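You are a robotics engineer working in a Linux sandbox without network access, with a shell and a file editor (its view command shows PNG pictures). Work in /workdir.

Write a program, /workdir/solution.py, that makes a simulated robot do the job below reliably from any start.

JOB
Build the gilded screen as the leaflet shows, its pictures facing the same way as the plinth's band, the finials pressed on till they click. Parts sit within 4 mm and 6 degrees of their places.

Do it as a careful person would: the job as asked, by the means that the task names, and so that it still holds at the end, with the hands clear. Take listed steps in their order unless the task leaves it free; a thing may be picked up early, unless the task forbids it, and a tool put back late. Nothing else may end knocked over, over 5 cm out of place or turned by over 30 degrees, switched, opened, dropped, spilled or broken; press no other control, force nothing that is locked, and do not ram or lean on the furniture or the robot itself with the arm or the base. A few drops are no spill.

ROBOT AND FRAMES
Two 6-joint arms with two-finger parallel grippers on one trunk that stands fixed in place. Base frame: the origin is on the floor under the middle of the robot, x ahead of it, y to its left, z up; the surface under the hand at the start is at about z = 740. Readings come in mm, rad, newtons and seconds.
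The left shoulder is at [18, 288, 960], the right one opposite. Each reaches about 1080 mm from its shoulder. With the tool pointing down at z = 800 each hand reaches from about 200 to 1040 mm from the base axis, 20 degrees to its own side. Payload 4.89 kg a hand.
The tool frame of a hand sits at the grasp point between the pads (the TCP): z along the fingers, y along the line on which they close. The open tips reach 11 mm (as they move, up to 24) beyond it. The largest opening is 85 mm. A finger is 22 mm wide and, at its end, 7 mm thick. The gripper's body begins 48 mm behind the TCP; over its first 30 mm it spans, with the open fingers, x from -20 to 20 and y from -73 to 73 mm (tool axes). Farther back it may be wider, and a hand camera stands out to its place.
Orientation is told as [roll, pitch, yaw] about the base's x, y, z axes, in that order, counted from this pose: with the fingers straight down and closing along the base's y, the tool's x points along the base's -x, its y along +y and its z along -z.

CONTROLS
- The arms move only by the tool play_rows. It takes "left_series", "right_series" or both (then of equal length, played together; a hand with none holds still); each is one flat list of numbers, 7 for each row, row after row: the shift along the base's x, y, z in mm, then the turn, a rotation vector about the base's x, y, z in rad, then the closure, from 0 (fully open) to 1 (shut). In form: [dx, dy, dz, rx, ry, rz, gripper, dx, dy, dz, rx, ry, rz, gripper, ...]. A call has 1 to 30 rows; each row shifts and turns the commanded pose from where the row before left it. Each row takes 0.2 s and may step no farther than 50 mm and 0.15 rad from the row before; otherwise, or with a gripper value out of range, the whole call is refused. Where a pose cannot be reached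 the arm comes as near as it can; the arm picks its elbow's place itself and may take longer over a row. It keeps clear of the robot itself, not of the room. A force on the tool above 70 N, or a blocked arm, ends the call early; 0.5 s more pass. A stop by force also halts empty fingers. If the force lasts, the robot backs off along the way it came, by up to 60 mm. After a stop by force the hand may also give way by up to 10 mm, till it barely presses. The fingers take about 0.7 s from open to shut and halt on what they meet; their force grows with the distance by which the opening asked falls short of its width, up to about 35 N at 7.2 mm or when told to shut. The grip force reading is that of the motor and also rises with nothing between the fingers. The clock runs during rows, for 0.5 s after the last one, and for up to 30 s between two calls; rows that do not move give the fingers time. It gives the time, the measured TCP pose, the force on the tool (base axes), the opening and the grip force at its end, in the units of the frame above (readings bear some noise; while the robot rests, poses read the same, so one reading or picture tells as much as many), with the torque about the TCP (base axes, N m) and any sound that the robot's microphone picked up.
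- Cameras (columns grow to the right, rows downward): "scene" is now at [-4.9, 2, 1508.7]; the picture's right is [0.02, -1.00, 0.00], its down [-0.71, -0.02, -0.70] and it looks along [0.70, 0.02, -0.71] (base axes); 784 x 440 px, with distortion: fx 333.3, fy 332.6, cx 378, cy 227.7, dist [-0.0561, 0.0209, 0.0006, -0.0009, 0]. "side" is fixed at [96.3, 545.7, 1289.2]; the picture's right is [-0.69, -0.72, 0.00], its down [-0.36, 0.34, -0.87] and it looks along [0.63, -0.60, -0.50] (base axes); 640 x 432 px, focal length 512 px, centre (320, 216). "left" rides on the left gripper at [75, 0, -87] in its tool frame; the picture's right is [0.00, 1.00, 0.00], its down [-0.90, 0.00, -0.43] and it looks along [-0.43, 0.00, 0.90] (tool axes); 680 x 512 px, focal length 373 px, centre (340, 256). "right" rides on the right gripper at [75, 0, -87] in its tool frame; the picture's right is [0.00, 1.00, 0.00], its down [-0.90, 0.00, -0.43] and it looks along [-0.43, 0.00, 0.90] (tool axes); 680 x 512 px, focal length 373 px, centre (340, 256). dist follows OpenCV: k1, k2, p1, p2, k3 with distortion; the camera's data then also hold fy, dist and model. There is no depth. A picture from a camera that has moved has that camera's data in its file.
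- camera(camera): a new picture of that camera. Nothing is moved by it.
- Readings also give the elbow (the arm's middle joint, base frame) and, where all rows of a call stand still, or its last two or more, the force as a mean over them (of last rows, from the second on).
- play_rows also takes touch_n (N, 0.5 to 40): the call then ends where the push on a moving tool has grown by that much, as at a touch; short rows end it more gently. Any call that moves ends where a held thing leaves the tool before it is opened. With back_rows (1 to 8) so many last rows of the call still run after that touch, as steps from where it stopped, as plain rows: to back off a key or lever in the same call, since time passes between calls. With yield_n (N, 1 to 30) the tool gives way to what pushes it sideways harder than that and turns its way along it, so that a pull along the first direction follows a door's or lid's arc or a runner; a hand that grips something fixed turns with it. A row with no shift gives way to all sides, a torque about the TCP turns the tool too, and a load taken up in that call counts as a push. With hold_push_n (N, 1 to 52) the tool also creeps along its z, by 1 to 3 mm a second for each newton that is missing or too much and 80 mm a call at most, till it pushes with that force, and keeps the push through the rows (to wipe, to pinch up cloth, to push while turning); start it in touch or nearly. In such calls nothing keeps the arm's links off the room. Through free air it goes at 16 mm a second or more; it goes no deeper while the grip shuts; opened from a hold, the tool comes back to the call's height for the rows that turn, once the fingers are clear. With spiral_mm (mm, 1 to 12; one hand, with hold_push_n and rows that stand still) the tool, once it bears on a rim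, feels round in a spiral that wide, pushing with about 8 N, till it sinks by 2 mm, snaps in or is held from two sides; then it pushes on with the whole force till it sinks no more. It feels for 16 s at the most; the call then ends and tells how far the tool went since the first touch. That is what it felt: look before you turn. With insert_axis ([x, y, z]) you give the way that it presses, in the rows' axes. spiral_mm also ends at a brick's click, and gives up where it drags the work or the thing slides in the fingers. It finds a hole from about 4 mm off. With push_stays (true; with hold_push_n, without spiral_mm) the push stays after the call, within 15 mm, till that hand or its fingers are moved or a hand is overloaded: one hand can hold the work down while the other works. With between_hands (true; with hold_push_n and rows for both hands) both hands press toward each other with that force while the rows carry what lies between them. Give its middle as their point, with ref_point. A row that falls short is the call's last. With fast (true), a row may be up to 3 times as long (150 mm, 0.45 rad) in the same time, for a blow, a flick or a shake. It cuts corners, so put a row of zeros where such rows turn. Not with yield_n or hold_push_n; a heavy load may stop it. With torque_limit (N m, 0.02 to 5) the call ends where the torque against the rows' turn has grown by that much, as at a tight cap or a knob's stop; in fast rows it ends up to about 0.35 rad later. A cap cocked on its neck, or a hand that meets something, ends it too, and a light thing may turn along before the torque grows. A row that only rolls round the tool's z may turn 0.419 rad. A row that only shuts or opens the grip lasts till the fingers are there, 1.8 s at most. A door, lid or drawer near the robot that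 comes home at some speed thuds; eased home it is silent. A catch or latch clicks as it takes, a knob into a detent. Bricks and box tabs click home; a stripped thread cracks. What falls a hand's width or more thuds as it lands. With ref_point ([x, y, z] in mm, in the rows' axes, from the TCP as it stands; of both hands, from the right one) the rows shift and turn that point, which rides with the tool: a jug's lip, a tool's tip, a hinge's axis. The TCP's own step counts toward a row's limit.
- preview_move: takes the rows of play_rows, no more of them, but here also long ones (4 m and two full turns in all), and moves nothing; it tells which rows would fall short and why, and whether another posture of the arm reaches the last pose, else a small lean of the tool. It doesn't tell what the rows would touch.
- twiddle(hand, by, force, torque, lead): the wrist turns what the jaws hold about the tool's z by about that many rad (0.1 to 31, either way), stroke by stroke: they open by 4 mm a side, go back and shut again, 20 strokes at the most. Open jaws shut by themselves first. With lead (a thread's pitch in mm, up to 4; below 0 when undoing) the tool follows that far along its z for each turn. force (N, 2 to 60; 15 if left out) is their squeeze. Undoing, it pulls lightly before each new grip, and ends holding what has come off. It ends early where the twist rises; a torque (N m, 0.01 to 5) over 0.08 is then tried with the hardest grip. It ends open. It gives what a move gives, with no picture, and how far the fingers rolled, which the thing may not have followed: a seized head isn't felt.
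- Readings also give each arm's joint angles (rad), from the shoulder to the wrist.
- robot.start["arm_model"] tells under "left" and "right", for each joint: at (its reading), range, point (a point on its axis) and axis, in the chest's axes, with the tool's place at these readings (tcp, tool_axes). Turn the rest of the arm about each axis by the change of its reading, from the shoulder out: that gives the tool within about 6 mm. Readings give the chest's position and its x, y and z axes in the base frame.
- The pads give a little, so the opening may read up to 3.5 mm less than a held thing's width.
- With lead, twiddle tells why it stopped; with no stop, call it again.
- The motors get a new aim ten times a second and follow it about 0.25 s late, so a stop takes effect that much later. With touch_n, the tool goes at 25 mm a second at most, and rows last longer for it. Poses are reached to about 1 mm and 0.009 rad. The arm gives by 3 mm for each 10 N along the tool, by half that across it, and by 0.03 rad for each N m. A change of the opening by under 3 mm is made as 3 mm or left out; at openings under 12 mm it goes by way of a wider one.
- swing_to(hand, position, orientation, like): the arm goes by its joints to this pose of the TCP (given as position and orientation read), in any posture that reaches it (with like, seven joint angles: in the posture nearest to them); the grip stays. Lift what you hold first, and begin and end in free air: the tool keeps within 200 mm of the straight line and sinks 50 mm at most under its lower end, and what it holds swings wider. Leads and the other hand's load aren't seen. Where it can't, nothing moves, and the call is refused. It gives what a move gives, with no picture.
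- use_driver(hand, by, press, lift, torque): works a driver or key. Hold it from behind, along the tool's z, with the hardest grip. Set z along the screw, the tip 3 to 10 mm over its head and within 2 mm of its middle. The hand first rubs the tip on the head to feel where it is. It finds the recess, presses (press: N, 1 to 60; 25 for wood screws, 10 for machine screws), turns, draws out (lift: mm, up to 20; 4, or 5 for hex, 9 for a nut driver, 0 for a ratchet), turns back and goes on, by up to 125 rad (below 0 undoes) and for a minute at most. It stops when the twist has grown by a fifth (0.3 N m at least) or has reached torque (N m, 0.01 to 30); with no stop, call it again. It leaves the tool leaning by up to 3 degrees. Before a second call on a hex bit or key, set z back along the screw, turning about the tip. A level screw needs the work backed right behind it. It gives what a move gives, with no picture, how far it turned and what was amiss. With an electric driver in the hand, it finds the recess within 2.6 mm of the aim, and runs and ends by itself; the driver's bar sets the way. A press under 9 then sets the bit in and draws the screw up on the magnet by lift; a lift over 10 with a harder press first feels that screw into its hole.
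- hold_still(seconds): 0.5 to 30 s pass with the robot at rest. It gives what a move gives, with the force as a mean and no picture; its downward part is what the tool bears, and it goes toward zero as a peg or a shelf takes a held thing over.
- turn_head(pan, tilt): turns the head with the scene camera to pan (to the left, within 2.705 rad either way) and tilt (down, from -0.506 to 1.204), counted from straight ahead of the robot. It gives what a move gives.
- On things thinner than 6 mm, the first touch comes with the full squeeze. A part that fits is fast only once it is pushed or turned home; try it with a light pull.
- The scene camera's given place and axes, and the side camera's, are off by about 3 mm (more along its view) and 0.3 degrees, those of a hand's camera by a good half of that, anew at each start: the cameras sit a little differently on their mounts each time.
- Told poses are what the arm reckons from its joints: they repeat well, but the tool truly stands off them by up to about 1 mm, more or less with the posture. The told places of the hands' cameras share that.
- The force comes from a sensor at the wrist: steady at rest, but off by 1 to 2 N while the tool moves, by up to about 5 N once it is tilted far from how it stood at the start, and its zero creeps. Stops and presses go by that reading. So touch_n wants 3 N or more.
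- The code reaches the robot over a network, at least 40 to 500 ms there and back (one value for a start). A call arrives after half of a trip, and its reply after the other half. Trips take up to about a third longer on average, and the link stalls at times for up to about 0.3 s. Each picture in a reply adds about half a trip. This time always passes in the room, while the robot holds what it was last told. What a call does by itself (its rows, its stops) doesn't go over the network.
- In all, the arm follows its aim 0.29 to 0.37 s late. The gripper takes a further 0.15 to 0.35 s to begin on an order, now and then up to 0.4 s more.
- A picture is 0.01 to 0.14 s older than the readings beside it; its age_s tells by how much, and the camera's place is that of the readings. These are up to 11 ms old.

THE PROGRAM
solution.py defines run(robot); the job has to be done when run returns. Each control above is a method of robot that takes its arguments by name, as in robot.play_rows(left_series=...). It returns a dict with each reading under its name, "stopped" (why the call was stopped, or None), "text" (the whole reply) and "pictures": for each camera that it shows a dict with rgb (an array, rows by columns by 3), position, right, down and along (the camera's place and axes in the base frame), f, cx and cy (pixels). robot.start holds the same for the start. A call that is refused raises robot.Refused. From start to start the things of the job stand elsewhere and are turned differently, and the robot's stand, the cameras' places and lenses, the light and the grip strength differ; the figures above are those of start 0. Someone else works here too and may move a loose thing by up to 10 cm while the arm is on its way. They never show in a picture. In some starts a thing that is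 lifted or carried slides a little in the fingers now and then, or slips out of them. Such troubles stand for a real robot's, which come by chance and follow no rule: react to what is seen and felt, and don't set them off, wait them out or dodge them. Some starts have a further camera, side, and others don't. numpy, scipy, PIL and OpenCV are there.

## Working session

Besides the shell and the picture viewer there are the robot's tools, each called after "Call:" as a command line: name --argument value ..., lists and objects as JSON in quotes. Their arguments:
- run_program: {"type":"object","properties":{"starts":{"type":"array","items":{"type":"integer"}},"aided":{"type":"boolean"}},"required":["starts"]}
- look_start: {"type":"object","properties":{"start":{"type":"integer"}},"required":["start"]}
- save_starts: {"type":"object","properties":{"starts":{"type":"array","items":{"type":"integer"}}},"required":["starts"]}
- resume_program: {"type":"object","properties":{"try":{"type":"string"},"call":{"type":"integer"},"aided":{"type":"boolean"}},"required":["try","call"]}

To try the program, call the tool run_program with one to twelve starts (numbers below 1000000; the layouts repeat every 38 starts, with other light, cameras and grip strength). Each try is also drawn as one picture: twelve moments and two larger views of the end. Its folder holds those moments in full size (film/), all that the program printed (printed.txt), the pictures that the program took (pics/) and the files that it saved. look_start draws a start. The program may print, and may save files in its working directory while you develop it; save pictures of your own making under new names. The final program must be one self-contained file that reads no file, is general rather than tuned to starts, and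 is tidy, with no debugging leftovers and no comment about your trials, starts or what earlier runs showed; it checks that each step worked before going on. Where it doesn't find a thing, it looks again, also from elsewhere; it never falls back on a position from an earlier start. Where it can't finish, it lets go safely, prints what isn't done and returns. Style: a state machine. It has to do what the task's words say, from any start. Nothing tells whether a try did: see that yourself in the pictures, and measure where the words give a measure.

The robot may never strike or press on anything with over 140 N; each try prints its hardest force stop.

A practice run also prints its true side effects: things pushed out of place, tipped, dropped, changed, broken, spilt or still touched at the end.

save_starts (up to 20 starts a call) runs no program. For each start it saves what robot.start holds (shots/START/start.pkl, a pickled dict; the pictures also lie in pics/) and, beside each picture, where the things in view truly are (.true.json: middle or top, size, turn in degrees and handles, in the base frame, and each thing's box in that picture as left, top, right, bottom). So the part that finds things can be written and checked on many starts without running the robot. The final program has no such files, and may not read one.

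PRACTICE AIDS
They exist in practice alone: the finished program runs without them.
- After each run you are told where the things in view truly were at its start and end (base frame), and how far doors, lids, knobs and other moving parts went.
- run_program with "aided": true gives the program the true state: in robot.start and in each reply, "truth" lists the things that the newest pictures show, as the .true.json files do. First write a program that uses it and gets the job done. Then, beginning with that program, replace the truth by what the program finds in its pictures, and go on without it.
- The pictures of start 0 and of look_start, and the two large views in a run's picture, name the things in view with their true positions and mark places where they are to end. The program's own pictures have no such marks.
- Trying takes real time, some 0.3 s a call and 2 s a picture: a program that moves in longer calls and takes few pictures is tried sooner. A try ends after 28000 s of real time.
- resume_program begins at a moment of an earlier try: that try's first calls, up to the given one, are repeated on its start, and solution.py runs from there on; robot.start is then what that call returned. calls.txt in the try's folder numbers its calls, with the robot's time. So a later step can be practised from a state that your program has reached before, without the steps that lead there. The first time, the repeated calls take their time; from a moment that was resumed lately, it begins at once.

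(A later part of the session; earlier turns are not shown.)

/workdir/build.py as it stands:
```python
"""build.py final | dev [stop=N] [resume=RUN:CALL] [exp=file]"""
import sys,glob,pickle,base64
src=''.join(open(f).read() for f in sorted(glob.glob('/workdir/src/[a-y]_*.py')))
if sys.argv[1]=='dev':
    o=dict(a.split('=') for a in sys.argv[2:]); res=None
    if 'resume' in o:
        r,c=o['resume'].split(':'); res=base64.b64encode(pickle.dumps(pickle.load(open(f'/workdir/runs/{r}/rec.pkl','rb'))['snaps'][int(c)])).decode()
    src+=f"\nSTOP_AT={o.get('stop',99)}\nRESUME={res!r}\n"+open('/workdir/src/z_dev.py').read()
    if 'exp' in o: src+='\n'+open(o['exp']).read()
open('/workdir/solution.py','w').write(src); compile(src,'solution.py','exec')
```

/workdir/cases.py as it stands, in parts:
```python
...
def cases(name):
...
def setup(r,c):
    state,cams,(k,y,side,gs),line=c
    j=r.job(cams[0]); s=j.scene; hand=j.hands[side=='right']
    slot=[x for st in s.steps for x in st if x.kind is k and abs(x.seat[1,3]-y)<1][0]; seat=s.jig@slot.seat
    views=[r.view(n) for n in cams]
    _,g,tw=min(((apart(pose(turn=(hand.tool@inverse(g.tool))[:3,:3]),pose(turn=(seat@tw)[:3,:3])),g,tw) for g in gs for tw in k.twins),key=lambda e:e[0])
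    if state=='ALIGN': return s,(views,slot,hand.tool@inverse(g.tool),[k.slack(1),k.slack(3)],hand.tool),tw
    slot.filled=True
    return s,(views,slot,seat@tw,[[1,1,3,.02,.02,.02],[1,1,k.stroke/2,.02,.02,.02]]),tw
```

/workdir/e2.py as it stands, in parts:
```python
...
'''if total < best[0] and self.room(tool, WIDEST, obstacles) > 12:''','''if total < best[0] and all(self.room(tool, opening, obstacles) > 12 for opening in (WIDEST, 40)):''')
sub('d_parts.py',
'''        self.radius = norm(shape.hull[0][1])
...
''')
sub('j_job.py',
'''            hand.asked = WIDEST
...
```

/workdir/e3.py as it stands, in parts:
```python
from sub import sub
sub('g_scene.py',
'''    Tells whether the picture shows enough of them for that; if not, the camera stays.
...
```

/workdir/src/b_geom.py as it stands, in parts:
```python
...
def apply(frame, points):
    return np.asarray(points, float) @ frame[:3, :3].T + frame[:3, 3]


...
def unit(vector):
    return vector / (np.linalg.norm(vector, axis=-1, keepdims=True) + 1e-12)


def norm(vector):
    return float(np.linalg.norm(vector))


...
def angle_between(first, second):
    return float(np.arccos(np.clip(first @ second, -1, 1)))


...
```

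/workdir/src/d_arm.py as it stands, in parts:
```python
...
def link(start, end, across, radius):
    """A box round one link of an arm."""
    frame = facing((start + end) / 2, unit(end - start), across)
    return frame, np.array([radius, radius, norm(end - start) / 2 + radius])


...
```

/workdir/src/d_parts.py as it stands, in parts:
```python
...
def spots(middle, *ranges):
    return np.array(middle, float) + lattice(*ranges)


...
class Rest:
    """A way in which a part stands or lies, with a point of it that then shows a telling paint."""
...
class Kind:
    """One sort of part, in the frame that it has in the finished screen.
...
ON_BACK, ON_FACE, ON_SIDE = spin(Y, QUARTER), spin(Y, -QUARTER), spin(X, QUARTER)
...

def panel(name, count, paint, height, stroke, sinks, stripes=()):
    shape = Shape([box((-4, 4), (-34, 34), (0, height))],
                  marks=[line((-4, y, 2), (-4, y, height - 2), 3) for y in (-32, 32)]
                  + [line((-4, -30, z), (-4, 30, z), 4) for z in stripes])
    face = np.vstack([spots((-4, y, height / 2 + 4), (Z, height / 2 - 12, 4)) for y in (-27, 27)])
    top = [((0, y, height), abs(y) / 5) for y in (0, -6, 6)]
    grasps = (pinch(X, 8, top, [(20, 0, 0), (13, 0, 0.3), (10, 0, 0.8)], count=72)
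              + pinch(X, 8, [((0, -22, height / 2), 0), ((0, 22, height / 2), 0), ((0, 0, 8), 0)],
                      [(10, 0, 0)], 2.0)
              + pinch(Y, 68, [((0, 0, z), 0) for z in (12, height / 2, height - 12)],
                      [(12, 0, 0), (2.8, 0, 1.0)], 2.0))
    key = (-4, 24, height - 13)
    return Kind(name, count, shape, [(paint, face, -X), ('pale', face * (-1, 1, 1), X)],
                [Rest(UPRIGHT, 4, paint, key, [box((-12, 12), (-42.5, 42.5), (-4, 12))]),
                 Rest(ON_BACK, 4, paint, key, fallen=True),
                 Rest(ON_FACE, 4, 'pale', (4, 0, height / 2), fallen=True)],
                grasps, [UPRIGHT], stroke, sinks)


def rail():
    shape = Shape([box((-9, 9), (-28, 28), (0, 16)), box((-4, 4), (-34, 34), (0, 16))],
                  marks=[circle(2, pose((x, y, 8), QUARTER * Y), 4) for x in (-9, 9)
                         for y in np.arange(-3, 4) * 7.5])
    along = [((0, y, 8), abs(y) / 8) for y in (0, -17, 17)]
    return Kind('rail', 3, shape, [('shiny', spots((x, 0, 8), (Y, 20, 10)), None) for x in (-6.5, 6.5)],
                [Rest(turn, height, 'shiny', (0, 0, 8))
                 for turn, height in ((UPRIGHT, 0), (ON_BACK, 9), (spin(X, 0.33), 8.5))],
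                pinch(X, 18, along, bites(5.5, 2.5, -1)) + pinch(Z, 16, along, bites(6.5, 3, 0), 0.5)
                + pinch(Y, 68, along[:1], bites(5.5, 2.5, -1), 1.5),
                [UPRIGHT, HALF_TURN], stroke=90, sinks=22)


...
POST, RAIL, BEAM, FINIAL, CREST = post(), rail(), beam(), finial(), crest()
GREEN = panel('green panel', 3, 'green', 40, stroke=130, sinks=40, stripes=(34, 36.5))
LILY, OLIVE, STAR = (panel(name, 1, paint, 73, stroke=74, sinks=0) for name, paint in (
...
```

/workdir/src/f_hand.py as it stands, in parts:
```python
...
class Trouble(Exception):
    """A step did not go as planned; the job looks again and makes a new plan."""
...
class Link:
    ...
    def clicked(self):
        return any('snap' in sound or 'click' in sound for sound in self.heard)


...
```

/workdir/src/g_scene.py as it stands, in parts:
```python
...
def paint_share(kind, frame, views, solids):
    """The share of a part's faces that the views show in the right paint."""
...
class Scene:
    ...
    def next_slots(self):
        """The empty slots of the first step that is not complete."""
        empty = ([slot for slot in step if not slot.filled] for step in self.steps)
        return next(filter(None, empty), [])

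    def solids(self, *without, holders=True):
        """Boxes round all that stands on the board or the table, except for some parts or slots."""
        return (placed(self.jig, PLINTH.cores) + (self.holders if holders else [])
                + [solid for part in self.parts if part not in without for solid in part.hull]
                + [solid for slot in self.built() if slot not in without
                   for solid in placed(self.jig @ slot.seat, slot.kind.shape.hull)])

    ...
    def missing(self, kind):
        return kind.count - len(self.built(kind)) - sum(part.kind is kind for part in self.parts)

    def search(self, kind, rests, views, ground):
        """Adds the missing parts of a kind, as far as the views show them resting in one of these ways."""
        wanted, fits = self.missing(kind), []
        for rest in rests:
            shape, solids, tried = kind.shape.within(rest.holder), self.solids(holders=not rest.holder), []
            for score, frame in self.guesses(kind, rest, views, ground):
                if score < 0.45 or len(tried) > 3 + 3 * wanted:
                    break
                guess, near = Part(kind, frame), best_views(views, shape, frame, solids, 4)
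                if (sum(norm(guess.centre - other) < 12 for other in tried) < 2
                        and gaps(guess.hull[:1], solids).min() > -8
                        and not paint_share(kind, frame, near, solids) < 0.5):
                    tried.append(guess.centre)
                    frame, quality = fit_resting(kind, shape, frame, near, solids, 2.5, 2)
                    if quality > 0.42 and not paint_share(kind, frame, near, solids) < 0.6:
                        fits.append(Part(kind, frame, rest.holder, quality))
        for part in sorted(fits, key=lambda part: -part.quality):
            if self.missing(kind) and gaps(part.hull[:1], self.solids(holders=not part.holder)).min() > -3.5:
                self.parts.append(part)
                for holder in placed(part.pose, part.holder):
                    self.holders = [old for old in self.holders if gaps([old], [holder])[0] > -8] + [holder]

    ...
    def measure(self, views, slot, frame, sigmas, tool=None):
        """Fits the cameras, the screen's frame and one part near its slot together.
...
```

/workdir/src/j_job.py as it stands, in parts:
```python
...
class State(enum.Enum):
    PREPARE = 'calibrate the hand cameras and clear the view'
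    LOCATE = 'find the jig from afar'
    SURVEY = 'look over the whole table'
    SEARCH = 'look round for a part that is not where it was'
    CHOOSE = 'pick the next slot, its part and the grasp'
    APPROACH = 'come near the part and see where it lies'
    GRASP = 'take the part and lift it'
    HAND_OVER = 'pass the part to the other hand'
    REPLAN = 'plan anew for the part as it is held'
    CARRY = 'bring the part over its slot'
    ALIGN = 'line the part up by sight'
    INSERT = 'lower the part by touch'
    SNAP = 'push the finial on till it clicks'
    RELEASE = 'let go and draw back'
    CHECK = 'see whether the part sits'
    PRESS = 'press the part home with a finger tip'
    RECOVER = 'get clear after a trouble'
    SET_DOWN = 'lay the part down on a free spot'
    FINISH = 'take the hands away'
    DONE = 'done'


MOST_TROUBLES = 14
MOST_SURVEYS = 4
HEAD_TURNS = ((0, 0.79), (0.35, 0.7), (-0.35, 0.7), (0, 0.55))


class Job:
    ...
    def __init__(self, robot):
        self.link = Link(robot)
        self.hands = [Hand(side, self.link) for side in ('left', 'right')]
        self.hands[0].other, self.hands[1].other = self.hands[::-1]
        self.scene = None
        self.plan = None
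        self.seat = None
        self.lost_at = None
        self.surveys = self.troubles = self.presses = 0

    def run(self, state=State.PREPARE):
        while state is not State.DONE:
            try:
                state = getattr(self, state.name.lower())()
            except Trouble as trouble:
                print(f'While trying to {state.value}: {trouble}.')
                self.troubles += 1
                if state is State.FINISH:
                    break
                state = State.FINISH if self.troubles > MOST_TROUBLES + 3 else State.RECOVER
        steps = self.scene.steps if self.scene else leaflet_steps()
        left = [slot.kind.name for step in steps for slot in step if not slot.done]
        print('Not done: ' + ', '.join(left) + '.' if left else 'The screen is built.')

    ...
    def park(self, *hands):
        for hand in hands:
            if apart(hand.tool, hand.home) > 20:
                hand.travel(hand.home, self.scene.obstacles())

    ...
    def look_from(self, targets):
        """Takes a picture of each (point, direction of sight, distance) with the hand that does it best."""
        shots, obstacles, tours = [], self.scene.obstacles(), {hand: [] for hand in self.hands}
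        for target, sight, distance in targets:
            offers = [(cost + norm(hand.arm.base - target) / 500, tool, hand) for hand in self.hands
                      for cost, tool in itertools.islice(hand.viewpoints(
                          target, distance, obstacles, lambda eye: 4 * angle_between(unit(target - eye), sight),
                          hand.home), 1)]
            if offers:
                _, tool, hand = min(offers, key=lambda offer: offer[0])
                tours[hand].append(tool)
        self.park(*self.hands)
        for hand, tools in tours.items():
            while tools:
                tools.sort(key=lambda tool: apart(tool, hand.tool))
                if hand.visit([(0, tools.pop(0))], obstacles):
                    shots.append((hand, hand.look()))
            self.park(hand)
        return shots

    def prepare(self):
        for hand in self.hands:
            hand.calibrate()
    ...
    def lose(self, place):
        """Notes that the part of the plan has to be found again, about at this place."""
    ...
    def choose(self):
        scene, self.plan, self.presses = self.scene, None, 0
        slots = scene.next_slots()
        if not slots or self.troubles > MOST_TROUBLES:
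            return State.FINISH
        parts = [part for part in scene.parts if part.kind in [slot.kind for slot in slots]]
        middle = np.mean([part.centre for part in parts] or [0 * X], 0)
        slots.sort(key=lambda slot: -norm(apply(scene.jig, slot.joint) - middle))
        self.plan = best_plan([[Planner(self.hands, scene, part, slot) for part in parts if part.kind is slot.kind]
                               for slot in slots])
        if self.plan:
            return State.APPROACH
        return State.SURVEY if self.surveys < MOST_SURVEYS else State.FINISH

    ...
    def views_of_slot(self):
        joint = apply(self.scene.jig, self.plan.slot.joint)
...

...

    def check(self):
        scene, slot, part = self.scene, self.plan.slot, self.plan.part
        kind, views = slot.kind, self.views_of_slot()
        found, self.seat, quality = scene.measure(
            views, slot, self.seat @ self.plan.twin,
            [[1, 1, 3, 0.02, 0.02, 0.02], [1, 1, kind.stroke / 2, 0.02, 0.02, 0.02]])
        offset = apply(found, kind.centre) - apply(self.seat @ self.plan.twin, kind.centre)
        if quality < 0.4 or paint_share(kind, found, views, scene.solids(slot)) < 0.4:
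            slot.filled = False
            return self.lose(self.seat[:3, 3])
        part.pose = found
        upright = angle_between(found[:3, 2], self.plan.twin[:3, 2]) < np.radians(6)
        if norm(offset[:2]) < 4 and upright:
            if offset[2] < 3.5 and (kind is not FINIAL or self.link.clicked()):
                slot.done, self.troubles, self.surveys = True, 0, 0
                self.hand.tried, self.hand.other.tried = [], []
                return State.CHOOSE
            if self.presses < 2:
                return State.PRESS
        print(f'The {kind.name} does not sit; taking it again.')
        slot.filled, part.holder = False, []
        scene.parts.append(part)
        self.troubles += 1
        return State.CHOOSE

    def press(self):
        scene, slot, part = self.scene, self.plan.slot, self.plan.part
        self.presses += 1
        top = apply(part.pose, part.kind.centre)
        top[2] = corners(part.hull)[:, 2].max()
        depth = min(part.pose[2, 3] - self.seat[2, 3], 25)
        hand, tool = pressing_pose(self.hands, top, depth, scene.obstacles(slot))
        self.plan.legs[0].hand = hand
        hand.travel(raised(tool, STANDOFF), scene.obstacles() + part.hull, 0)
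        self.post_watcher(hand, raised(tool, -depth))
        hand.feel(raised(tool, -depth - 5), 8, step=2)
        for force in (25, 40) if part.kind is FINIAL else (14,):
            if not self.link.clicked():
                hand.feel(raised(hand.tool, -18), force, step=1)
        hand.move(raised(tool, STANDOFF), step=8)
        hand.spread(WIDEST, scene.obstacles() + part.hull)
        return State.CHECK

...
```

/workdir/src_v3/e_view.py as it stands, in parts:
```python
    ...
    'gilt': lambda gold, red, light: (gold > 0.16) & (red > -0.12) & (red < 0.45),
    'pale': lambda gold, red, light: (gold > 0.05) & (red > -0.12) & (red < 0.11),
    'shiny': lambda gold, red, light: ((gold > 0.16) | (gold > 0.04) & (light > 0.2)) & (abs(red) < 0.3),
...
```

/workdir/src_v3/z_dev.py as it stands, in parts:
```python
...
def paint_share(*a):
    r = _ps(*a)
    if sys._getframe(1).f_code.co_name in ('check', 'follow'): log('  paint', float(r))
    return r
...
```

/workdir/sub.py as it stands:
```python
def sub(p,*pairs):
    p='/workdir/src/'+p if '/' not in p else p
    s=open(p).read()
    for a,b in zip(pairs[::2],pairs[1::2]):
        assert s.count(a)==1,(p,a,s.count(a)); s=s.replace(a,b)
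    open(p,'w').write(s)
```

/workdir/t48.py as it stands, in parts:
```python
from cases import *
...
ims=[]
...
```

```bash
cd /workdir && cp -r src src_v4 && cat > e4.py <<'E'
from sub import sub
sub('d_parts.py',
'def panel(name, count, paint, height, stroke, sinks, stripes=()):',
"def panel(name, count, paint, height, stroke, sinks, stripes=(), rear='pale'):",
"[(paint, face, -X), ('pale', face * (-1, 1, 1), X)]","[(paint, face, -X), (rear, face * (-1, 1, 1), X)]",
"Rest(ON_FACE, 4, 'pale', (4, 0, height / 2), fallen=True)","Rest(ON_FACE, 4, rear, (4, 0, height / 2), fallen=True)",
"stripes=(34, 36.5))","stripes=(34, 36.5), rear='green')",
"""    return Kind('rail', 3, shape, [('shiny', spots((x, 0, 8), (Y, 20, 10)), None) for x in (-6.5, 6.5)],
""","""    paints = [('gilt', spots((6.5 * side, 0, 8 + 8 * up), (Y, 20, 10)), up * Z) for side in (-1, 1) for up in (-1, 1)]
    paints += [('gilt', spots((9 * side, 0, z), (Y, 20, 10)), side * X) for side in (-1, 1) for z in (3.5, 12.5)]
    return Kind('rail', 3, shape, paints,
""")
sub('e_view.py',"(red > -0.12) & (red < 0.11),","(red > -0.12) & (red < 0.25),")
sub('g_scene.py',"""                if (sum(norm(guess.centre - other) < 12 for other in tried) < 2
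""","""                if (near and sum(norm(guess.centre - other) < 12 for other in tried) < 2
""")
sub('j_job.py',"""    CHECK = 'see whether the part sits'
""","""    CHECK = 'see whether the part sits'
    INSPECT = 'take a closer look at a part that does not seem to sit'
""",
"""            except Trouble as trouble:
""","""            except (Trouble, ValueError) as trouble:
""",
"""            self.park(hand)
        return shots
""","""            self.park(hand)
        if not shots:
            raise Trouble('no hand gets to where it could see')
        return shots
""",
"""        self.lost_at = None
""","""        self.lost_at = self.doubted = None
""",
"""        slots = scene.next_slots()
""","""        if self.doubted:
            # A part that was let go in its slot and has turned up nowhere else must be there.
            self.doubted.filled, self.doubted = scene.missing(self.doubted.kind) > 0, None
        slots = scene.next_slots()
""")
s=open('src/j_job.py').read()
a=s.index("    def check(self):"); b=s.index("    def press(self):")
s=s[:a]+'''    def height_over_seat(self, views):
        """How far above its seat the views show the part; None if they don't show it in line with the seat."""
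        scene, slot, twin = self.scene, self.plan.slot, self.plan.twin
        kind = slot.kind
        found, self.seat, quality = scene.measure(
            views, slot, self.seat @ twin, [[0.3, 0.3, rise, 0.01, 0.01, 0.01] for rise in (1.5, kind.stroke / 2)])
        offset = apply(found, kind.centre) - apply(self.seat @ twin, kind.centre)
        if (quality < 0.4 or paint_share(kind, found, views, scene.solids(slot)) < 0.4 or offset[2] < -4
                or norm(offset[:2]) > 4 or angle_between(found[:3, 2], Z) > np.radians(6)):
            return None
        self.plan.part.pose = found
        return offset[2]

    def sits(self, height):
        """Whether a part seen at this height is home; a finial has to have clicked or to resist all pressing."""
        if height is None or height > 3.5:
            return False
        return self.plan.slot.kind is not FINIAL or self.link.clicked() or self.presses == MOST_PRESSES and height < 2

    def accept(self):
        self.plan.slot.done, self.troubles, self.surveys = True, 0, 0
        for hand in self.hands:
            hand.tried.clear()
        return State.CHOOSE

    def check(self):
        views = self.views_of_slot()
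        return self.accept() if views and self.sits(self.height_over_seat(views)) else State.INSPECT

    def inspect(self):
        slot, part = self.plan.slot, self.plan.part
        middle = apply(self.seat, slot.kind.centre)
        shots = self.look_from([(middle, unit(X + aside * Y - 0.6 * Z), 200 + slot.kind.radius) for aside in (-0.5, 0.5)])
        height = self.height_over_seat([view for _, view in shots])
        if self.sits(height):
            return self.accept()
        if height is None:
            slot.filled, self.doubted = False, slot
            return self.lose(middle)
        if self.presses < MOST_PRESSES:
            return State.PRESS
        print(f'The {slot.kind.name} does not sit; taking it again.')
        slot.filled, part.holder = False, []
        self.scene.parts.append(part)
        self.troubles += 1
        return State.CHOOSE

'''+s[b:]
s=s.replace("MOST_SURVEYS = 4\n","MOST_SURVEYS = 4\nMOST_PRESSES = 2\n")
open('src/j_job.py','w').write(s)
E
python e4.py; sed -i "s/('check', 'follow')/('height_over_seat', 'follow')/" src/z_dev.py
sed -i 's/\[\[1,1,3,.02,.02,.02\],\[1,1,k.stroke\/2,.02,.02,.02\]\]/[[.3,.3,h,.01,.01,.01] for h in (1.5,k.stroke\/2)]/' cases.py; tail -2 cases.py
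cat > t53.py <<'E'
from cases import *
import rp as RP
for name in sys.argv[1:]:
    r,cs=cases(name); row=[]
    for c in cs:
        if c[0]!='CHECK': continue
        try: s,a,tw=setup(r,c)
        except Exception as e: row.append('ERR'); continue
        k=a[1].kind
        f,seat,q=s.measure(*a); off=apply(f,k.centre)-apply(seat@tw,k.centre); p=paint_share(k,f,a[0],s.solids(a[1]))
        bad=q<.45 or p<.5 or abs(off[2])>2.5 or norm(off[:2])>2.5
        if bad: print(name,c[1],k.name,'q %.2f p %.2f'%(q,p),off.round(1),flush=True)
        row.append((q,off[2],norm(off[:2])))
    A=np.array([x for x in row if x!='ERR']); print(name,len(A),'q',np.percentile(A[:,0],[0,50]).round(2),'z',np.percentile(A[:,1],[0,50,100]).round(1),'xy',A[:,2].max().round(1),flush=True)
E
(OMP_NUM_THREADS=1 python t53.py 017_start14 017_start17 017_start19 017_start11 016_start1 016_start2 016_start5 > v/a.txt 2>&1 &  OMP_NUM_THREADS=1 python t53.py 017_start12 017_start15 017_start16 017_start18 016_start6 016_start8 > v/b.txt 2>&1; wait); cat v/a.txt v/b.txt
```

```text
    slot.filled=True
    return s,(views,slot,seat@tw,[[.3,.3,h,.01,.01,.01] for h in (1.5,k.stroke/2)]),tw
017_start14 7 q [0.58 0.68] z [-0.5  0.3  0.6] xy 0.3
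017_start17 5 q [0.48 0.65] z [0.4 0.7 1.1] xy 0.5
017_start19 [179, 180] green panel q 0.52 p 0.80 [0.1 0.3 2.7]
017_start19 5 q [0.52 0.61] z [0.6 0.6 2.7] xy 0.5
017_start11 [497, 498] star panel q 0.43 p 1.00 [-0.5  0.4  1. ]
017_start11 19 q [0.43 0.61] z [-0.8  0.2  1. ] xy 0.7
016_start1 19 q [0.46 0.68] z [-0.7  0.5  1.1] xy 0.8
016_start2 [441, 442] star panel q 0.47 p 0.96 [ 0.5 -0.1 -3.7]
016_start2 19 q [0.46 0.63] z [-3.7  0.2  1.3] xy 0.6
016_start5 17 q [0.45 0.63] z [-1.3  0.5  1.3] xy 1.2
017_start12 [272, 273] green panel q 0.45 p 1.00 [-0.1  0.1  0.1]
017_start12 19 q [0.45 0.66] z [-0.8  0.4  1.3] xy 0.7
017_start15 19 q [0.49 0.66] z [-0.5  0.4  0.8] xy 0.5
017_start16 [485, 486] star panel q 0.38 p 0.92 [ 0.1 -0.1  0.1]
017_start16 19 q [0.38 0.66] z [-0.4  0.5  1.2] xy 1.0
017_start18 [594, 595] lily panel q 0.52 p 1.00 [-0.6 -0.1 -3.6]
017_start18 19 q [0.46 0.6 ] z [-3.6  0.4  1.6] xy 1.2
016_start6 13 q [0.48 0.58] z [-0.5  0.2  0.8] xy 0.8
016_start8 19 q [0.48 0.68] z [-0.9  0.4  1.3] xy 0.7
```

```bash
cd /workdir && cat > t54.py <<'E'
from cases import *
import collections
C=collections.defaultdict(list)
for name in sys.argv[1:]:
    r,cs=cases(name)
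    for c,nx in zip(cs,cs[1:]):
        if c[0]!='ALIGN' or nx[0]!='CHECK': continue
        s,a,tw=setup(r,('CHECK',)+c[1:]); k=a[1].kind
        a=a[:3]+([a[3][0]],)
        f,seat,q=s.measure(*a); off=apply(f,k.centre)-apply(seat@tw,k.centre); p=paint_share(k,f,a[0],s.solids(a[1]))
        C[k.name].append('%.2f/%.1f/%.0f'%(q,p,off[2]))
for k,v in C.items(): print(k,*v)
E
(OMP_NUM_THREADS=1 python t54.py 017_start11 017_start12 > v/a.txt 2>&1 &  OMP_NUM_THREADS=1 python t54.py 017_start15 017_start16 > v/b.txt 2>&1; wait); cat v/a.txt v/b.txt; OMP_NUM_THREADS=1 python t48.py 017_start16:485 017_start18:594 016_start2:441
```

```text
post 0.52/0.7/0 0.50/0.6/1 0.53/0.6/1 0.52/0.8/5 0.56/0.5/-1 0.56/0.6/1 0.57/0.9/6 0.57/0.9/7
green panel 0.24/0.0/3 0.26/0.0/7 0.28/0.0/7 0.31/0.0/5 0.28/0.0/5 0.34/0.0/6
rail 0.38/0.1/-2 0.37/0.0/1 0.35/0.1/1 0.47/0.0/1 0.37/0.1/-1 0.41/0.0/2
lily panel 0.21/0.0/-2 0.53/0.0/6
olive panel 0.35/0.0/6 0.28/0.0/-0
star panel 0.34/0.0/-0 0.56/0.0/6
beam 0.38/0.5/8 0.34/0.5/9
finial 0.30/0.9/1 0.37/0.9/0 0.41/0.9/9 0.29/0.9/2 0.34/0.8/1 0.40/0.9/9 0.38/0.8/1 0.31/0.9/5
crest 0.29/0.8/0 0.39/0.7/-2
post 0.53/0.6/1 0.51/0.6/0 0.56/0.9/7 0.53/0.5/-1 0.53/0.5/1 0.53/0.5/1 0.51/0.6/-0 0.50/0.6/1
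green panel 0.29/0.0/7 0.28/0.0/6 0.26/0.0/5 0.26/0.0/6 0.22/0.0/6 0.32/0.0/7
rail 0.33/0.2/-2 0.40/0.1/-2 0.31/0.2/-1 0.37/0.2/-0 0.35/0.2/-2 0.38/0.1/0
lily panel 0.50/0.0/6 0.49/0.0/6
olive panel 0.28/0.0/-4 0.55/0.0/6
star panel 0.54/0.0/6 0.28/0.0/1
beam 0.28/0.5/8 0.30/0.5/7
finial 0.36/1.0/1 0.36/1.0/1 0.40/0.8/-0 0.35/0.9/0 0.36/0.9/0 0.36/0.9/8 0.38/0.9/0 0.36/0.8/3
crest 0.34/0.9/1 0.40/0.8/-2
017_start16   measure 2 q 0.38 off [0.0 0.4 0.1 0.8 0.2 0.3] moved [-0.9 -0.7 -0.2 0.8 0.2 0.1] anchor [-0.0 0.1] jig [713.7 -95.9 781.8 0.1] 1s
  paint nan [0.04 0.1  4.77] tint [0.12 0.09 0.09] [ 716.  -62. 1051.]
  paint 0.9230769230769231 [0.06 0.09 4.71] tint [-0.28 -0.48 -0.92] [ 540. -177. 1020.]
017_start18   measure 2 q 0.52 off [-0.3 -0.2 -3.6 -0.2 -0.4 0.1] moved [0.4 0.1 -2.4 -0.2 -0.4 0.0] anchor [0.4 0.1] jig [614.6 7.4 781.7 0.1] 1s
  paint nan [0.08 0.04 4.85] tint [ 0.07  0.1  -0.23] [ 612.  202. 1049.]
  paint 1.0 [0.08 0.05 4.69] tint [-0.92  1.08 -0.97] [420.  92. 976.]
016_start2   measure 2 q 0.47 off [0.4 -0.1 -3.7 0.1 0.2 -0.3] moved [0.0 -0.9 -4.3 0.1 0.2 -0.2] anchor [-0.4 0.1] jig [764.1 54.9 782.7 0.2] 1s
  paint nan [0.04 0.03 4.76] tint [ 0.09  0.1  -0.13] [ 761. -141. 1049.]
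  paint 0.9615384615384616 [ 0.06 -0.01  4.79] tint [-0.29 -0.49 -0.94] [580.  22. 978.]
```

View /workdir/v/o.png

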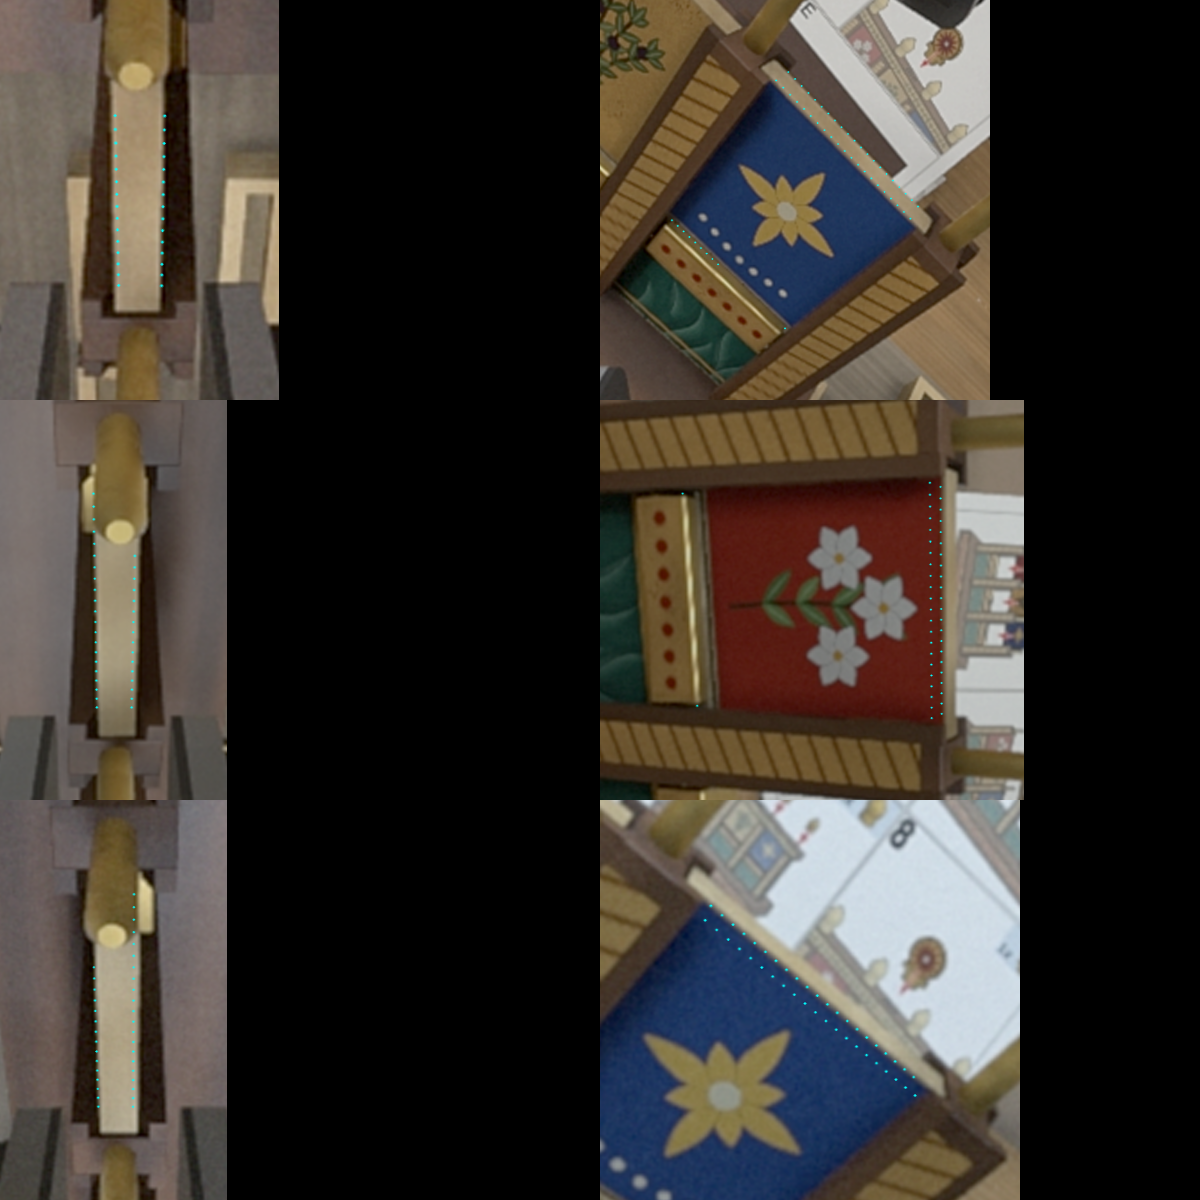

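```bash
cd /workdir && python - <<'E'
from sub import sub
sub('j_job.py',"if (quality < 0.4 or paint_share(kind, found, views, scene.solids(slot)) < 0.4 or offset[2] < -4","if (quality < 0.35 or paint_share(kind, found, views, scene.solids(slot)) < 0.45 or offset[2] < -5")
E
python build.py dev && python -c "import ast;ast.parse(open('solution.py').read())"
```

```text
(no output)
```

Call:
run_program --starts '[58,21,22,23,24,63,26,27]'

```text
start 58: the program ran to its end; ended at 1697 s after 670 calls; force stops 0; side effects: none; picture: runs/018_start58/film.png
truly, at the start (base frame, mm): grooved post middle [744.0, 365.0, 848.0], turned -90.0 degrees; grooved post middle [744.0, 310.0, 848.0], turned -90.0 degrees; grooved post middle [744.0, 255.0, 848.0], turned -90.0 degrees; grooved post middle [744.0, 200.0, 848.0], turned -90.0 degrees; short green panel middle [704.0, -340.0, 776.0], turned -90.0 degrees; gilded rail middle [594.0, 203.0, 760.0], turned -28.0 degrees; short green panel middle [649.0, -240.0, 776.0], turned -90.0 degrees; gilded rail middle [817.0, 314.0, 749.0], turned -87.0 degrees; short green panel middle [649.0, -340.0, 776.0], turned -90.0 degrees; gilded rail middle [575.0, 389.0, 760.0], turned -95.0 degrees; lily panel middle [759.0, -340.0, 792.0], turned -90.0 degrees; olive panel middle [704.0, -240.0, 792.0], turned -90.0 degrees; star panel middle [759.0, -240.0, 792.0], turned -90.0 degrees; top beam middle [478.0, -93.0, 758.0], turned 79.0 degrees; sun crest middle [589.0, -340.0, 789.0], turned -90.0 degrees; acorn finial middle [475.0, 333.0, 750.0], turned -162.0 degrees
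truly, at the end (base frame, mm): grooved post middle [665.0, -116.0, 852.0], turned -89.0 degrees; grooved post middle [664.0, 130.0, 852.0], turned -90.0 degrees; grooved post middle [664.0, -34.0, 852.0], turned -90.0 degrees; grooved post middle [664.0, 48.0, 852.0], turned 89.0 degrees; short green panel middle [664.0, -76.0, 802.0], turned -90.0 degrees; gilded rail middle [664.0, -75.0, 830.0], turned -90.0 degrees; short green panel middle [665.0, 7.0, 802.0], turned -90.0 degrees; gilded rail middle [665.0, 89.0, 830.0], turned -90.0 degrees; short green panel middle [665.0, 90.0, 802.0], turned -89.0 degrees; gilded rail middle [665.0, 6.0, 830.0], turned 90.0 degrees; lily panel middle [664.0, 89.0, 874.0], turned -90.0 degrees; olive panel middle [664.0, 6.0, 874.0], turned -90.0 degrees; star panel middle [754.0, -211.0, 804.0], turned -101.0 degrees; top beam middle [478.0, -91.0, 758.0], turned 79.0 degrees; sun crest middle [590.0, -338.0, 789.0], turned -90.0 degrees; acorn finial middle [475.0, 333.0, 750.0], turned -162.0 degrees
built 12 calls 670 t 1695 real 1908 cpu 333 MB 306

start 21: the program ran to its end; ended at 1835 s after 793 calls; force stops 0; side effects: none; picture: runs/018_start21/film.png
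truly, at the start (base frame, mm): grooved post middle [744.0, 415.0, 848.0], turned -90.0 degrees; grooved post middle [744.0, 360.0, 848.0], turned -90.0 degrees; grooved post middle [744.0, 305.0, 848.0], turned -90.0 degrees; grooved post middle [744.0, 250.0, 848.0], turned -90.0 degrees; short green panel middle [704.0, -290.0, 776.0], turned -90.0 degrees; gilded rail middle [831.0, 423.0, 748.0], turned -94.0 degrees; short green panel middle [649.0, -190.0, 776.0], turned -90.0 degrees; gilded rail middle [619.0, 359.0, 760.0], turned -67.0 degrees; short green panel middle [649.0, -290.0, 776.0], turned -90.0 degrees; gilded rail middle [598.0, 273.0, 760.0], turned 124.0 degrees; lily panel middle [759.0, -290.0, 792.0], turned -90.0 degrees; olive panel middle [704.0, -190.0, 792.0], turned -90.0 degrees; star panel middle [759.0, -190.0, 792.0], turned -90.0 degrees; top beam middle [537.0, 55.0, 761.0], turned -90.0 degrees; sun crest middle [589.0, -290.0, 789.0], turned -90.0 degrees; acorn finial middle [541.0, 443.0, 763.0], turned 22.0 degrees
truly, at the end (base frame, mm): grooved post middle [664.0, 14.0, 852.0], turned -90.0 degrees; grooved post middle [664.0, 178.0, 852.0], turned -90.0 degrees; grooved post middle [664.0, 96.0, 852.0], turned -90.0 degrees; grooved post middle [664.0, -68.0, 852.0], turned -90.0 degrees; short green panel middle [664.0, -26.0, 802.0], turned 90.0 degrees; gilded rail middle [664.0, 137.0, 830.0], turned -90.0 degrees; short green panel middle [664.0, 56.0, 802.0], turned -90.0 degrees; gilded rail middle [664.0, 54.0, 830.0], turned 90.0 degrees; short green panel middle [664.0, 137.0, 802.0], turned -90.0 degrees; gilded rail middle [664.0, -28.0, 830.0], turned -90.0 degrees; lily panel middle [664.0, 138.0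, 874.0], turned -90.0 degrees; olive panel middle [664.0, -27.0, 874.0], turned 90.0 degrees; star panel middle [550.0, -224.0, 788.0], turned 180.0 degrees; top beam middle [536.0, 55.0, 761.0], turned -90.0 degrees; sun crest middle [589.0, -290.0, 789.0], turned -90.0 degrees; acorn finial middle [542.0, 438.0, 762.0], turned -55.0 degrees
built 11 calls 793 t 1835 real 2236 cpu 359 MB 296 CAR:gree INS:star INS:star INS:star INS:star INS:star INS:star INS:star INS:star INS:star INS:star

start 22: the program ran to its end; ended at 1449 s after 596 calls; force stops 0; side effects: none; picture: runs/018_start22/film.png
truly, at the start (base frame, mm): grooved post middle [844.0, 315.0, 848.0], turned -90.0 degrees; grooved post middle [844.0, 260.0, 848.0], turned -90.0 degrees; grooved post middle [844.0, 205.0, 848.0], turned -90.0 degrees; grooved post middle [844.0, 150.0, 848.0], turned -90.0 degrees; short green panel middle [804.0, -390.0, 776.0], turned -90.0 degrees; gilded rail middle [940.0, 294.0, 748.0], turned -36.0 degrees; short green panel middle [749.0, -290.0, 776.0], turned -90.0 degrees; gilded rail middle [766.0, 162.0, 760.0], turned -111.0 degrees; short green panel middle [749.0, -390.0, 776.0], turned -90.0 degrees; gilded rail middle [749.0, 338.0, 760.0], turned 9.0 degrees; lily panel middle [859.0, -390.0, 792.0], turned -90.0 degrees; olive panel middle [804.0, -290.0, 792.0], turned -90.0 degrees; star panel middle [859.0, -290.0, 792.0], turned -90.0 degrees; top beam middle [637.0, -45.0, 761.0], turned -90.0 degrees; sun crest middle [689.0, -390.0, 789.0], turned -90.0 degrees; acorn finial middle [556.0, 117.0, 750.0], turned -131.0 degrees
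truly, at the end (base frame, mm): grooved post middle [764.0, -168.0, 852.0], turned -89.0 degrees; grooved post middle [764.0, -86.0, 852.0], turned -90.0 degrees; grooved post middle [764.0, -4.0, 852.0], turned -90.0 degrees; grooved post middle [764.0, 78.0, 852.0], turned 90.0 degrees; short green panel middle [764.0, -126.0, 802.0], turned -90.0 degrees; gilded rail middle [763.0, -126.0, 830.0], turned -90.0 degrees; short green panel middle [764.0, -44.0, 802.0], turned -90.0 degrees; gilded rail middle [764.0, 37.0, 830.0], turned -90.0 degrees; short green panel middle [764.0, 37.0, 802.0], turned -89.0 degrees; gilded rail middle [764.0, -44.0, 830.0], turned -90.0 degrees; lily panel middle [764.0, 37.0, 874.0], turned -90.0 degrees; olive panel middle [763.0, -127.0, 874.0], turned 90.0 degrees; star panel middle [853.0, -263.0, 804.0], turned -101.0 degrees; top beam middle [637.0, -45.0, 761.0], turned -90.0 degrees; sun crest middle [689.0, -390.0, 789.0], turned -90.0 degrees; acorn finial middle [556.0, 117.0, 750.0], turned -131.0 degrees
built 12 calls 596 t 1448 real 1705 cpu 282 MB 301

start 23: the program ran to its end; ended at 1275 s after 592 calls; force stops 0; side effects: none; picture: runs/018_start23/film.png
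truly, at the start (base frame, mm): grooved post middle [844.0, 265.0, 848.0], turned -90.0 degrees; grooved post middle [844.0, 210.0, 848.0], turned -90.0 degrees; grooved post middle [844.0, 155.0, 848.0], turned -90.0 degrees; grooved post middle [844.0, 100.0, 848.0], turned -90.0 degrees; short green panel middle [804.0, -440.0, 776.0], turned -90.0 degrees; gilded rail middle [887.0, 186.0, 760.0], turned 91.0 degrees; short green panel middle [749.0, -340.0, 776.0], turned -90.0 degrees; gilded rail middle [750.0, 158.0, 760.0], turned -177.0 degrees; short green panel middle [749.0, -440.0, 776.0], turned -90.0 degrees; gilded rail middle [910.0, 297.0, 756.0], turned -16.0 degrees; lily panel middle [859.0, -440.0, 792.0], turned -90.0 degrees; olive panel middle [804.0, -340.0, 792.0], turned -90.0 degrees; star panel middle [859.0, -340.0, 792.0], turned -90.0 degrees; top beam middle [637.0, -95.0, 761.0], turned -90.0 degrees; sun crest middle [689.0, -440.0, 789.0], turned -90.0 degrees; acorn finial middle [608.0, 285.0, 763.0], turned 47.0 degrees
truly, at the end (base frame, mm): grooved post middle [764.0, -218.0, 852.0], turned -90.0 degrees; grooved post middle [764.0, -136.0, 852.0], turned -90.0 degrees; grooved post middle [764.0, -54.0, 852.0], turned -90.0 degrees; grooved post middle [764.0, 28.0, 852.0], turned 89.0 degrees; short green panel middle [763.0, -14.0, 802.0], turned -90.0 degrees; gilded rail middle [887.0, 186.0, 760.0], turned 91.0 degrees; short green panel middle [764.0, -176.0, 802.0], turned -90.0 degrees; gilded rail middle [764.0, -177.0, 830.0], turned -90.0 degrees; short green panel middle [765.0, -94.0, 802.0], turned -90.0 degrees; gilded rail middle [764.0, -94.0, 830.0], turned -91.0 degrees; lily panel middle [859.0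, -440.0, 792.0], turned -90.0 degrees; olive panel middle [804.0, -340.0, 792.0], turned -90.0 degrees; star panel middle [859.0, -340.0, 792.0], turned -90.0 degrees; top beam middle [637.0, -95.0, 761.0], turned -90.0 degrees; sun crest middle [689.0, -440.0, 789.0], turned -90.0 degrees; acorn finial middle [612.0, 282.0, 762.0], turned -30.0 degrees
built 9 calls 592 t 1274 real 1655 cpu 356 MB 310

start 24: the program ran to its end; ended at 1073 s after 501 calls; force stops 0; side effects: none; picture: runs/018_start24/film.png
truly, at the start (base frame, mm): grooved post middle [794.0, 315.0, 848.0], turned -90.0 degrees; grooved post middle [794.0, 260.0, 848.0], turned -90.0 degrees; grooved post middle [794.0, 205.0, 848.0], turned -90.0 degrees; grooved post middle [794.0, 150.0, 848.0], turned -90.0 degrees; short green panel middle [754.0, -390.0, 776.0], turned -90.0 degrees; gilded rail middle [746.0, 378.0, 748.0], turned 18.0 degrees; short green panel middle [699.0, -290.0, 776.0], turned -90.0 degrees; gilded rail middle [706.0, 170.0, 760.0], turned 29.0 degrees; short green panel middle [699.0, -390.0, 776.0], turned -90.0 degrees; gilded rail middle [637.0, 200.0, 760.0], turned 97.0 degrees; lily panel middle [809.0, -390.0, 792.0], turned -90.0 degrees; olive panel middle [754.0, -290.0, 792.0], turned -90.0 degrees; star panel middle [809.0, -290.0, 792.0], turned -90.0 degrees; top beam middle [587.0, -45.0, 761.0], turned -90.0 degrees; sun crest middle [639.0, -390.0, 789.0], turned -90.0 degrees; acorn finial middle [626.0, 21.0, 763.0], turned -6.0 degrees
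truly, at the end (base frame, mm): grooved post middle [715.0, 80.0, 852.0], turned -90.0 degrees; grooved post middle [714.0, -2.0, 852.0], turned 90.0 degrees; grooved post middle [714.0, -84.0, 852.0], turned 91.0 degrees; grooved post middle [715.0, -166.0, 852.0], turned 91.0 degrees; short green panel middle [715.0, -126.0, 802.0], turned -90.0 degrees; gilded rail middle [746.0, 378.0, 748.0], turned 18.0 degrees; short green panel middle [714.0, -43.0, 802.0], turned -90.0 degrees; gilded rail middle [714.0, -125.0, 830.0], turned -90.0 degrees; short green panel middle [714.0, 40.0, 802.0], turned -91.0 degrees; gilded rail middle [714.0, -44.0, 830.0], turned 91.0 degrees; lily panel middle [810.0, -388.0, 792.0], turned -90.0 degrees; olive panel middle [755.0, -288.0, 792.0], turned -90.0 degrees; star panel middle [810.0, -288.0, 792.0], turned -90.0 degrees; top beam middle [587.0, -43.0, 761.0], turned -90.0 degrees; sun crest middle [640.0, -388.0, 789.0], turned -90.0 degrees; acorn finial middle [626.0, 21.0, 762.0], turned -65.0 degrees
built 9 calls 501 t 1072 real 1473 cpu 305 MB 319

start 63: the program ran to its end; ended at 1720 s after 746 calls; force stops 0; side effects: none; picture: runs/018_start63/film.png
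truly, at the start (base frame, mm): grooved post middle [744.0, 365.0, 848.0], turned -90.0 degrees; grooved post middle [744.0, 310.0, 848.0], turned -90.0 degrees; grooved post middle [744.0, 255.0, 848.0], turned -90.0 degrees; grooved post middle [744.0, 200.0, 848.0], turned -90.0 degrees; short green panel middle [704.0, -340.0, 776.0], turned -90.0 degrees; gilded rail middle [750.0, 433.0, 749.0], turned 168.0 degrees; short green panel middle [649.0, -240.0, 776.0], turned -90.0 degrees; gilded rail middle [582.0, 229.0, 760.0], turned 77.0 degrees; short green panel middle [649.0, -340.0, 776.0], turned -90.0 degrees; gilded rail middle [793.0, 271.0, 760.0], turned -82.0 degrees; lily panel middle [759.0, -340.0, 792.0], turned -90.0 degrees; olive panel middle [704.0, -240.0, 792.0], turned -90.0 degrees; star panel middle [759.0, -240.0, 792.0], turned -90.0 degrees; top beam middle [537.0, 5.0, 761.0], turned -90.0 degrees; sun crest middle [589.0, -340.0, 789.0], turned -90.0 degrees; acorn finial middle [499.0, 366.0, 763.0], turned -21.0 degrees
truly, at the end (base frame, mm): grooved post middle [665.0, 132.0, 852.0], turned 90.0 degrees; grooved post middle [665.0, 50.0, 852.0], turned -90.0 degrees; grooved post middle [665.0, -32.0, 852.0], turned -90.0 degrees; grooved post middle [665.0, -114.0, 852.0], turned -90.0 degrees; short green panel middle [665.0, -73.0, 802.0], turned -90.0 degrees; gilded rail middle [665.0, 9.0, 830.0], turned -89.0 degrees; short green panel middle [665.0, 9.0, 802.0], turned -90.0 degrees; gilded rail middle [665.0, -73.0, 830.0], turned 90.0 degrees; short green panel middle [665.0, 90.0, 802.0], turned -90.0 degrees; gilded rail middle [665.0, 91.0, 830.0], turned 90.0 degrees; lily panel middle [664.0, 91.0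, 874.0], turned -90.0 degrees; olive panel middle [665.0, 9.0, 874.0], turned -89.0 degrees; star panel middle [666.0, -73.0, 874.0], turned -90.0 degrees; top beam middle [666.0, 10.0, 921.0], turned -90.0 degrees; sun crest middle [666.0, 9.0, 951.0], turned -90.0 degrees; acorn finial middle [665.0, -32.0, 948.0], turned 175.0 degrees
built 19 calls 746 t 1720 real 2363 cpu 372 MB 295

start 26: the program ran to its end; ended at 1631 s after 760 calls; force stops 0; side effects: none; picture: runs/018_start26/film.png
truly, at the start (base frame, mm): grooved post middle [844.0, 265.0, 848.0], turned -90.0 degrees; grooved post middle [844.0, 210.0, 848.0], turned -90.0 degrees; grooved post middle [844.0, 155.0, 848.0], turned -90.0 degrees; grooved post middle [844.0, 100.0, 848.0], turned -90.0 degrees; short green panel middle [804.0, -440.0, 776.0], turned -90.0 degrees; gilded rail middle [776.0, 199.0, 760.0], turned 131.0 degrees; short green panel middle [749.0, -340.0, 776.0], turned -90.0 degrees; gilded rail middle [733.0, 118.0, 760.0], turned -68.0 degrees; short green panel middle [749.0, -440.0, 776.0], turned -90.0 degrees; gilded rail middle [888.0, 218.0, 760.0], turned 74.0 degrees; lily panel middle [859.0, -440.0, 792.0], turned -90.0 degrees; olive panel middle [804.0, -340.0, 792.0], turned -90.0 degrees; star panel middle [859.0, -340.0, 792.0], turned -90.0 degrees; top beam middle [637.0, -95.0, 761.0], turned -90.0 degrees; sun crest middle [689.0, -440.0, 789.0], turned -90.0 degrees; acorn finial middle [600.0, 165.0, 763.0], turned -29.0 degrees
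truly, at the end (base frame, mm): grooved post middle [764.0, -136.0, 852.0], turned -90.0 degrees; grooved post middle [764.0, -54.0, 852.0], turned -90.0 degrees; grooved post middle [764.0, 28.0, 852.0], turned -91.0 degrees; grooved post middle [764.0, -218.0, 852.0], turned -90.0 degrees; short green panel middle [764.0, -177.0, 802.0], turned -90.0 degrees; gilded rail middle [764.0, -94.0, 830.0], turned -89.0 degrees; short green panel middle [764.0, -94.0, 802.0], turned -89.0 degrees; gilded rail middle [764.0, -176.0, 830.0], turned -90.0 degrees; short green panel middle [764.0, -13.0, 802.0], turned -90.0 degrees; gilded rail middle [764.0, -13.0, 830.0], turned 90.0 degrees; lily panel middle [763.0, -14.0, 874.0], turned -90.0 degrees; olive panel middle [764.0, -95.0, 874.0], turned -90.0 degrees; star panel middle [853.0, -314.0, 804.0], turned -100.0 degrees; top beam middle [637.0, -95.0, 761.0], turned -90.0 degrees; sun crest middle [689.0, -440.0, 789.0], turned -90.0 degrees; acorn finial middle [603.0, 169.0, 762.0], turned 48.0 degrees
built 12 calls 760 t 1630 real 2037 cpu 434 MB 303 GRA:rail

start 27: the program ran to its end; ended at 3011 s after 1317 calls; force stops 0; side effects: none; picture: runs/018_start27/film.png
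truly, at the start (base frame, mm): grooved post middle [694.0, 315.0, 848.0], turned -90.0 degrees; grooved post middle [694.0, 260.0, 848.0], turned -90.0 degrees; grooved post middle [694.0, 205.0, 848.0], turned -90.0 degrees; grooved post middle [694.0, 150.0, 848.0], turned -90.0 degrees; short green panel middle [654.0, -390.0, 776.0], turned -90.0 degrees; gilded rail middle [626.0, 345.0, 760.0], turned 82.0 degrees; short green panel middle [599.0, -290.0, 776.0], turned -90.0 degrees; gilded rail middle [525.0, 112.0, 760.0], turned -84.0 degrees; short green panel middle [599.0, -390.0, 776.0], turned -90.0 degrees; gilded rail middle [783.0, 319.0, 748.0], turned -10.0 degrees; lily panel middle [709.0, -390.0, 792.0], turned -90.0 degrees; olive panel middle [654.0, -290.0, 792.0], turned -90.0 degrees; star panel middle [709.0, -290.0, 792.0], turned -90.0 degrees; top beam middle [487.0, -45.0, 761.0], turned -90.0 degrees; sun crest middle [539.0, -390.0, 789.0], turned -90.0 degrees; acorn finial middle [461.0, 147.0, 763.0], turned 177.0 degrees
truly, at the end (base frame, mm): grooved post middle [614.0, -168.0, 852.0], turned 90.0 degrees; grooved post middle [614.0, -86.0, 852.0], turned -90.0 degrees; grooved post middle [614.0, 78.0, 852.0], turned -89.0 degrees; grooved post middle [614.0, -4.0, 852.0], turned 90.0 degrees; short green panel middle [614.0, -126.0, 802.0], turned -90.0 degrees; gilded rail middle [614.0, -127.0, 830.0], turned -90.0 degrees; short green panel middle [614.0, -45.0, 802.0], turned -90.0 degrees; gilded rail middle [614.0, 37.0, 830.0], turned 90.0 degrees; short green panel middle [614.0, 37.0, 802.0], turned -90.0 degrees; gilded rail middle [614.0, -45.0, 830.0], turned 90.0 degrees; lily panel middle [614.0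, 36.0, 874.0], turned -90.0 degrees; olive panel middle [614.0, -45.0, 874.0], turned -90.0 degrees; star panel middle [614.0, -127.0, 874.0], turned -90.0 degrees; top beam middle [614.0, -45.0, 921.0], turned 90.0 degrees; sun crest middle [539.0, -390.0, 789.0], turned -90.0 degrees; acorn finial middle [614.0, -168.0, 948.0], turned 154.0 degrees
built 17 calls 1317 t 3009 real 3460 cpu 775 MB 312 INS:rail INS:rail INS:rail APP:fini GRA:fini GRA:fini
```

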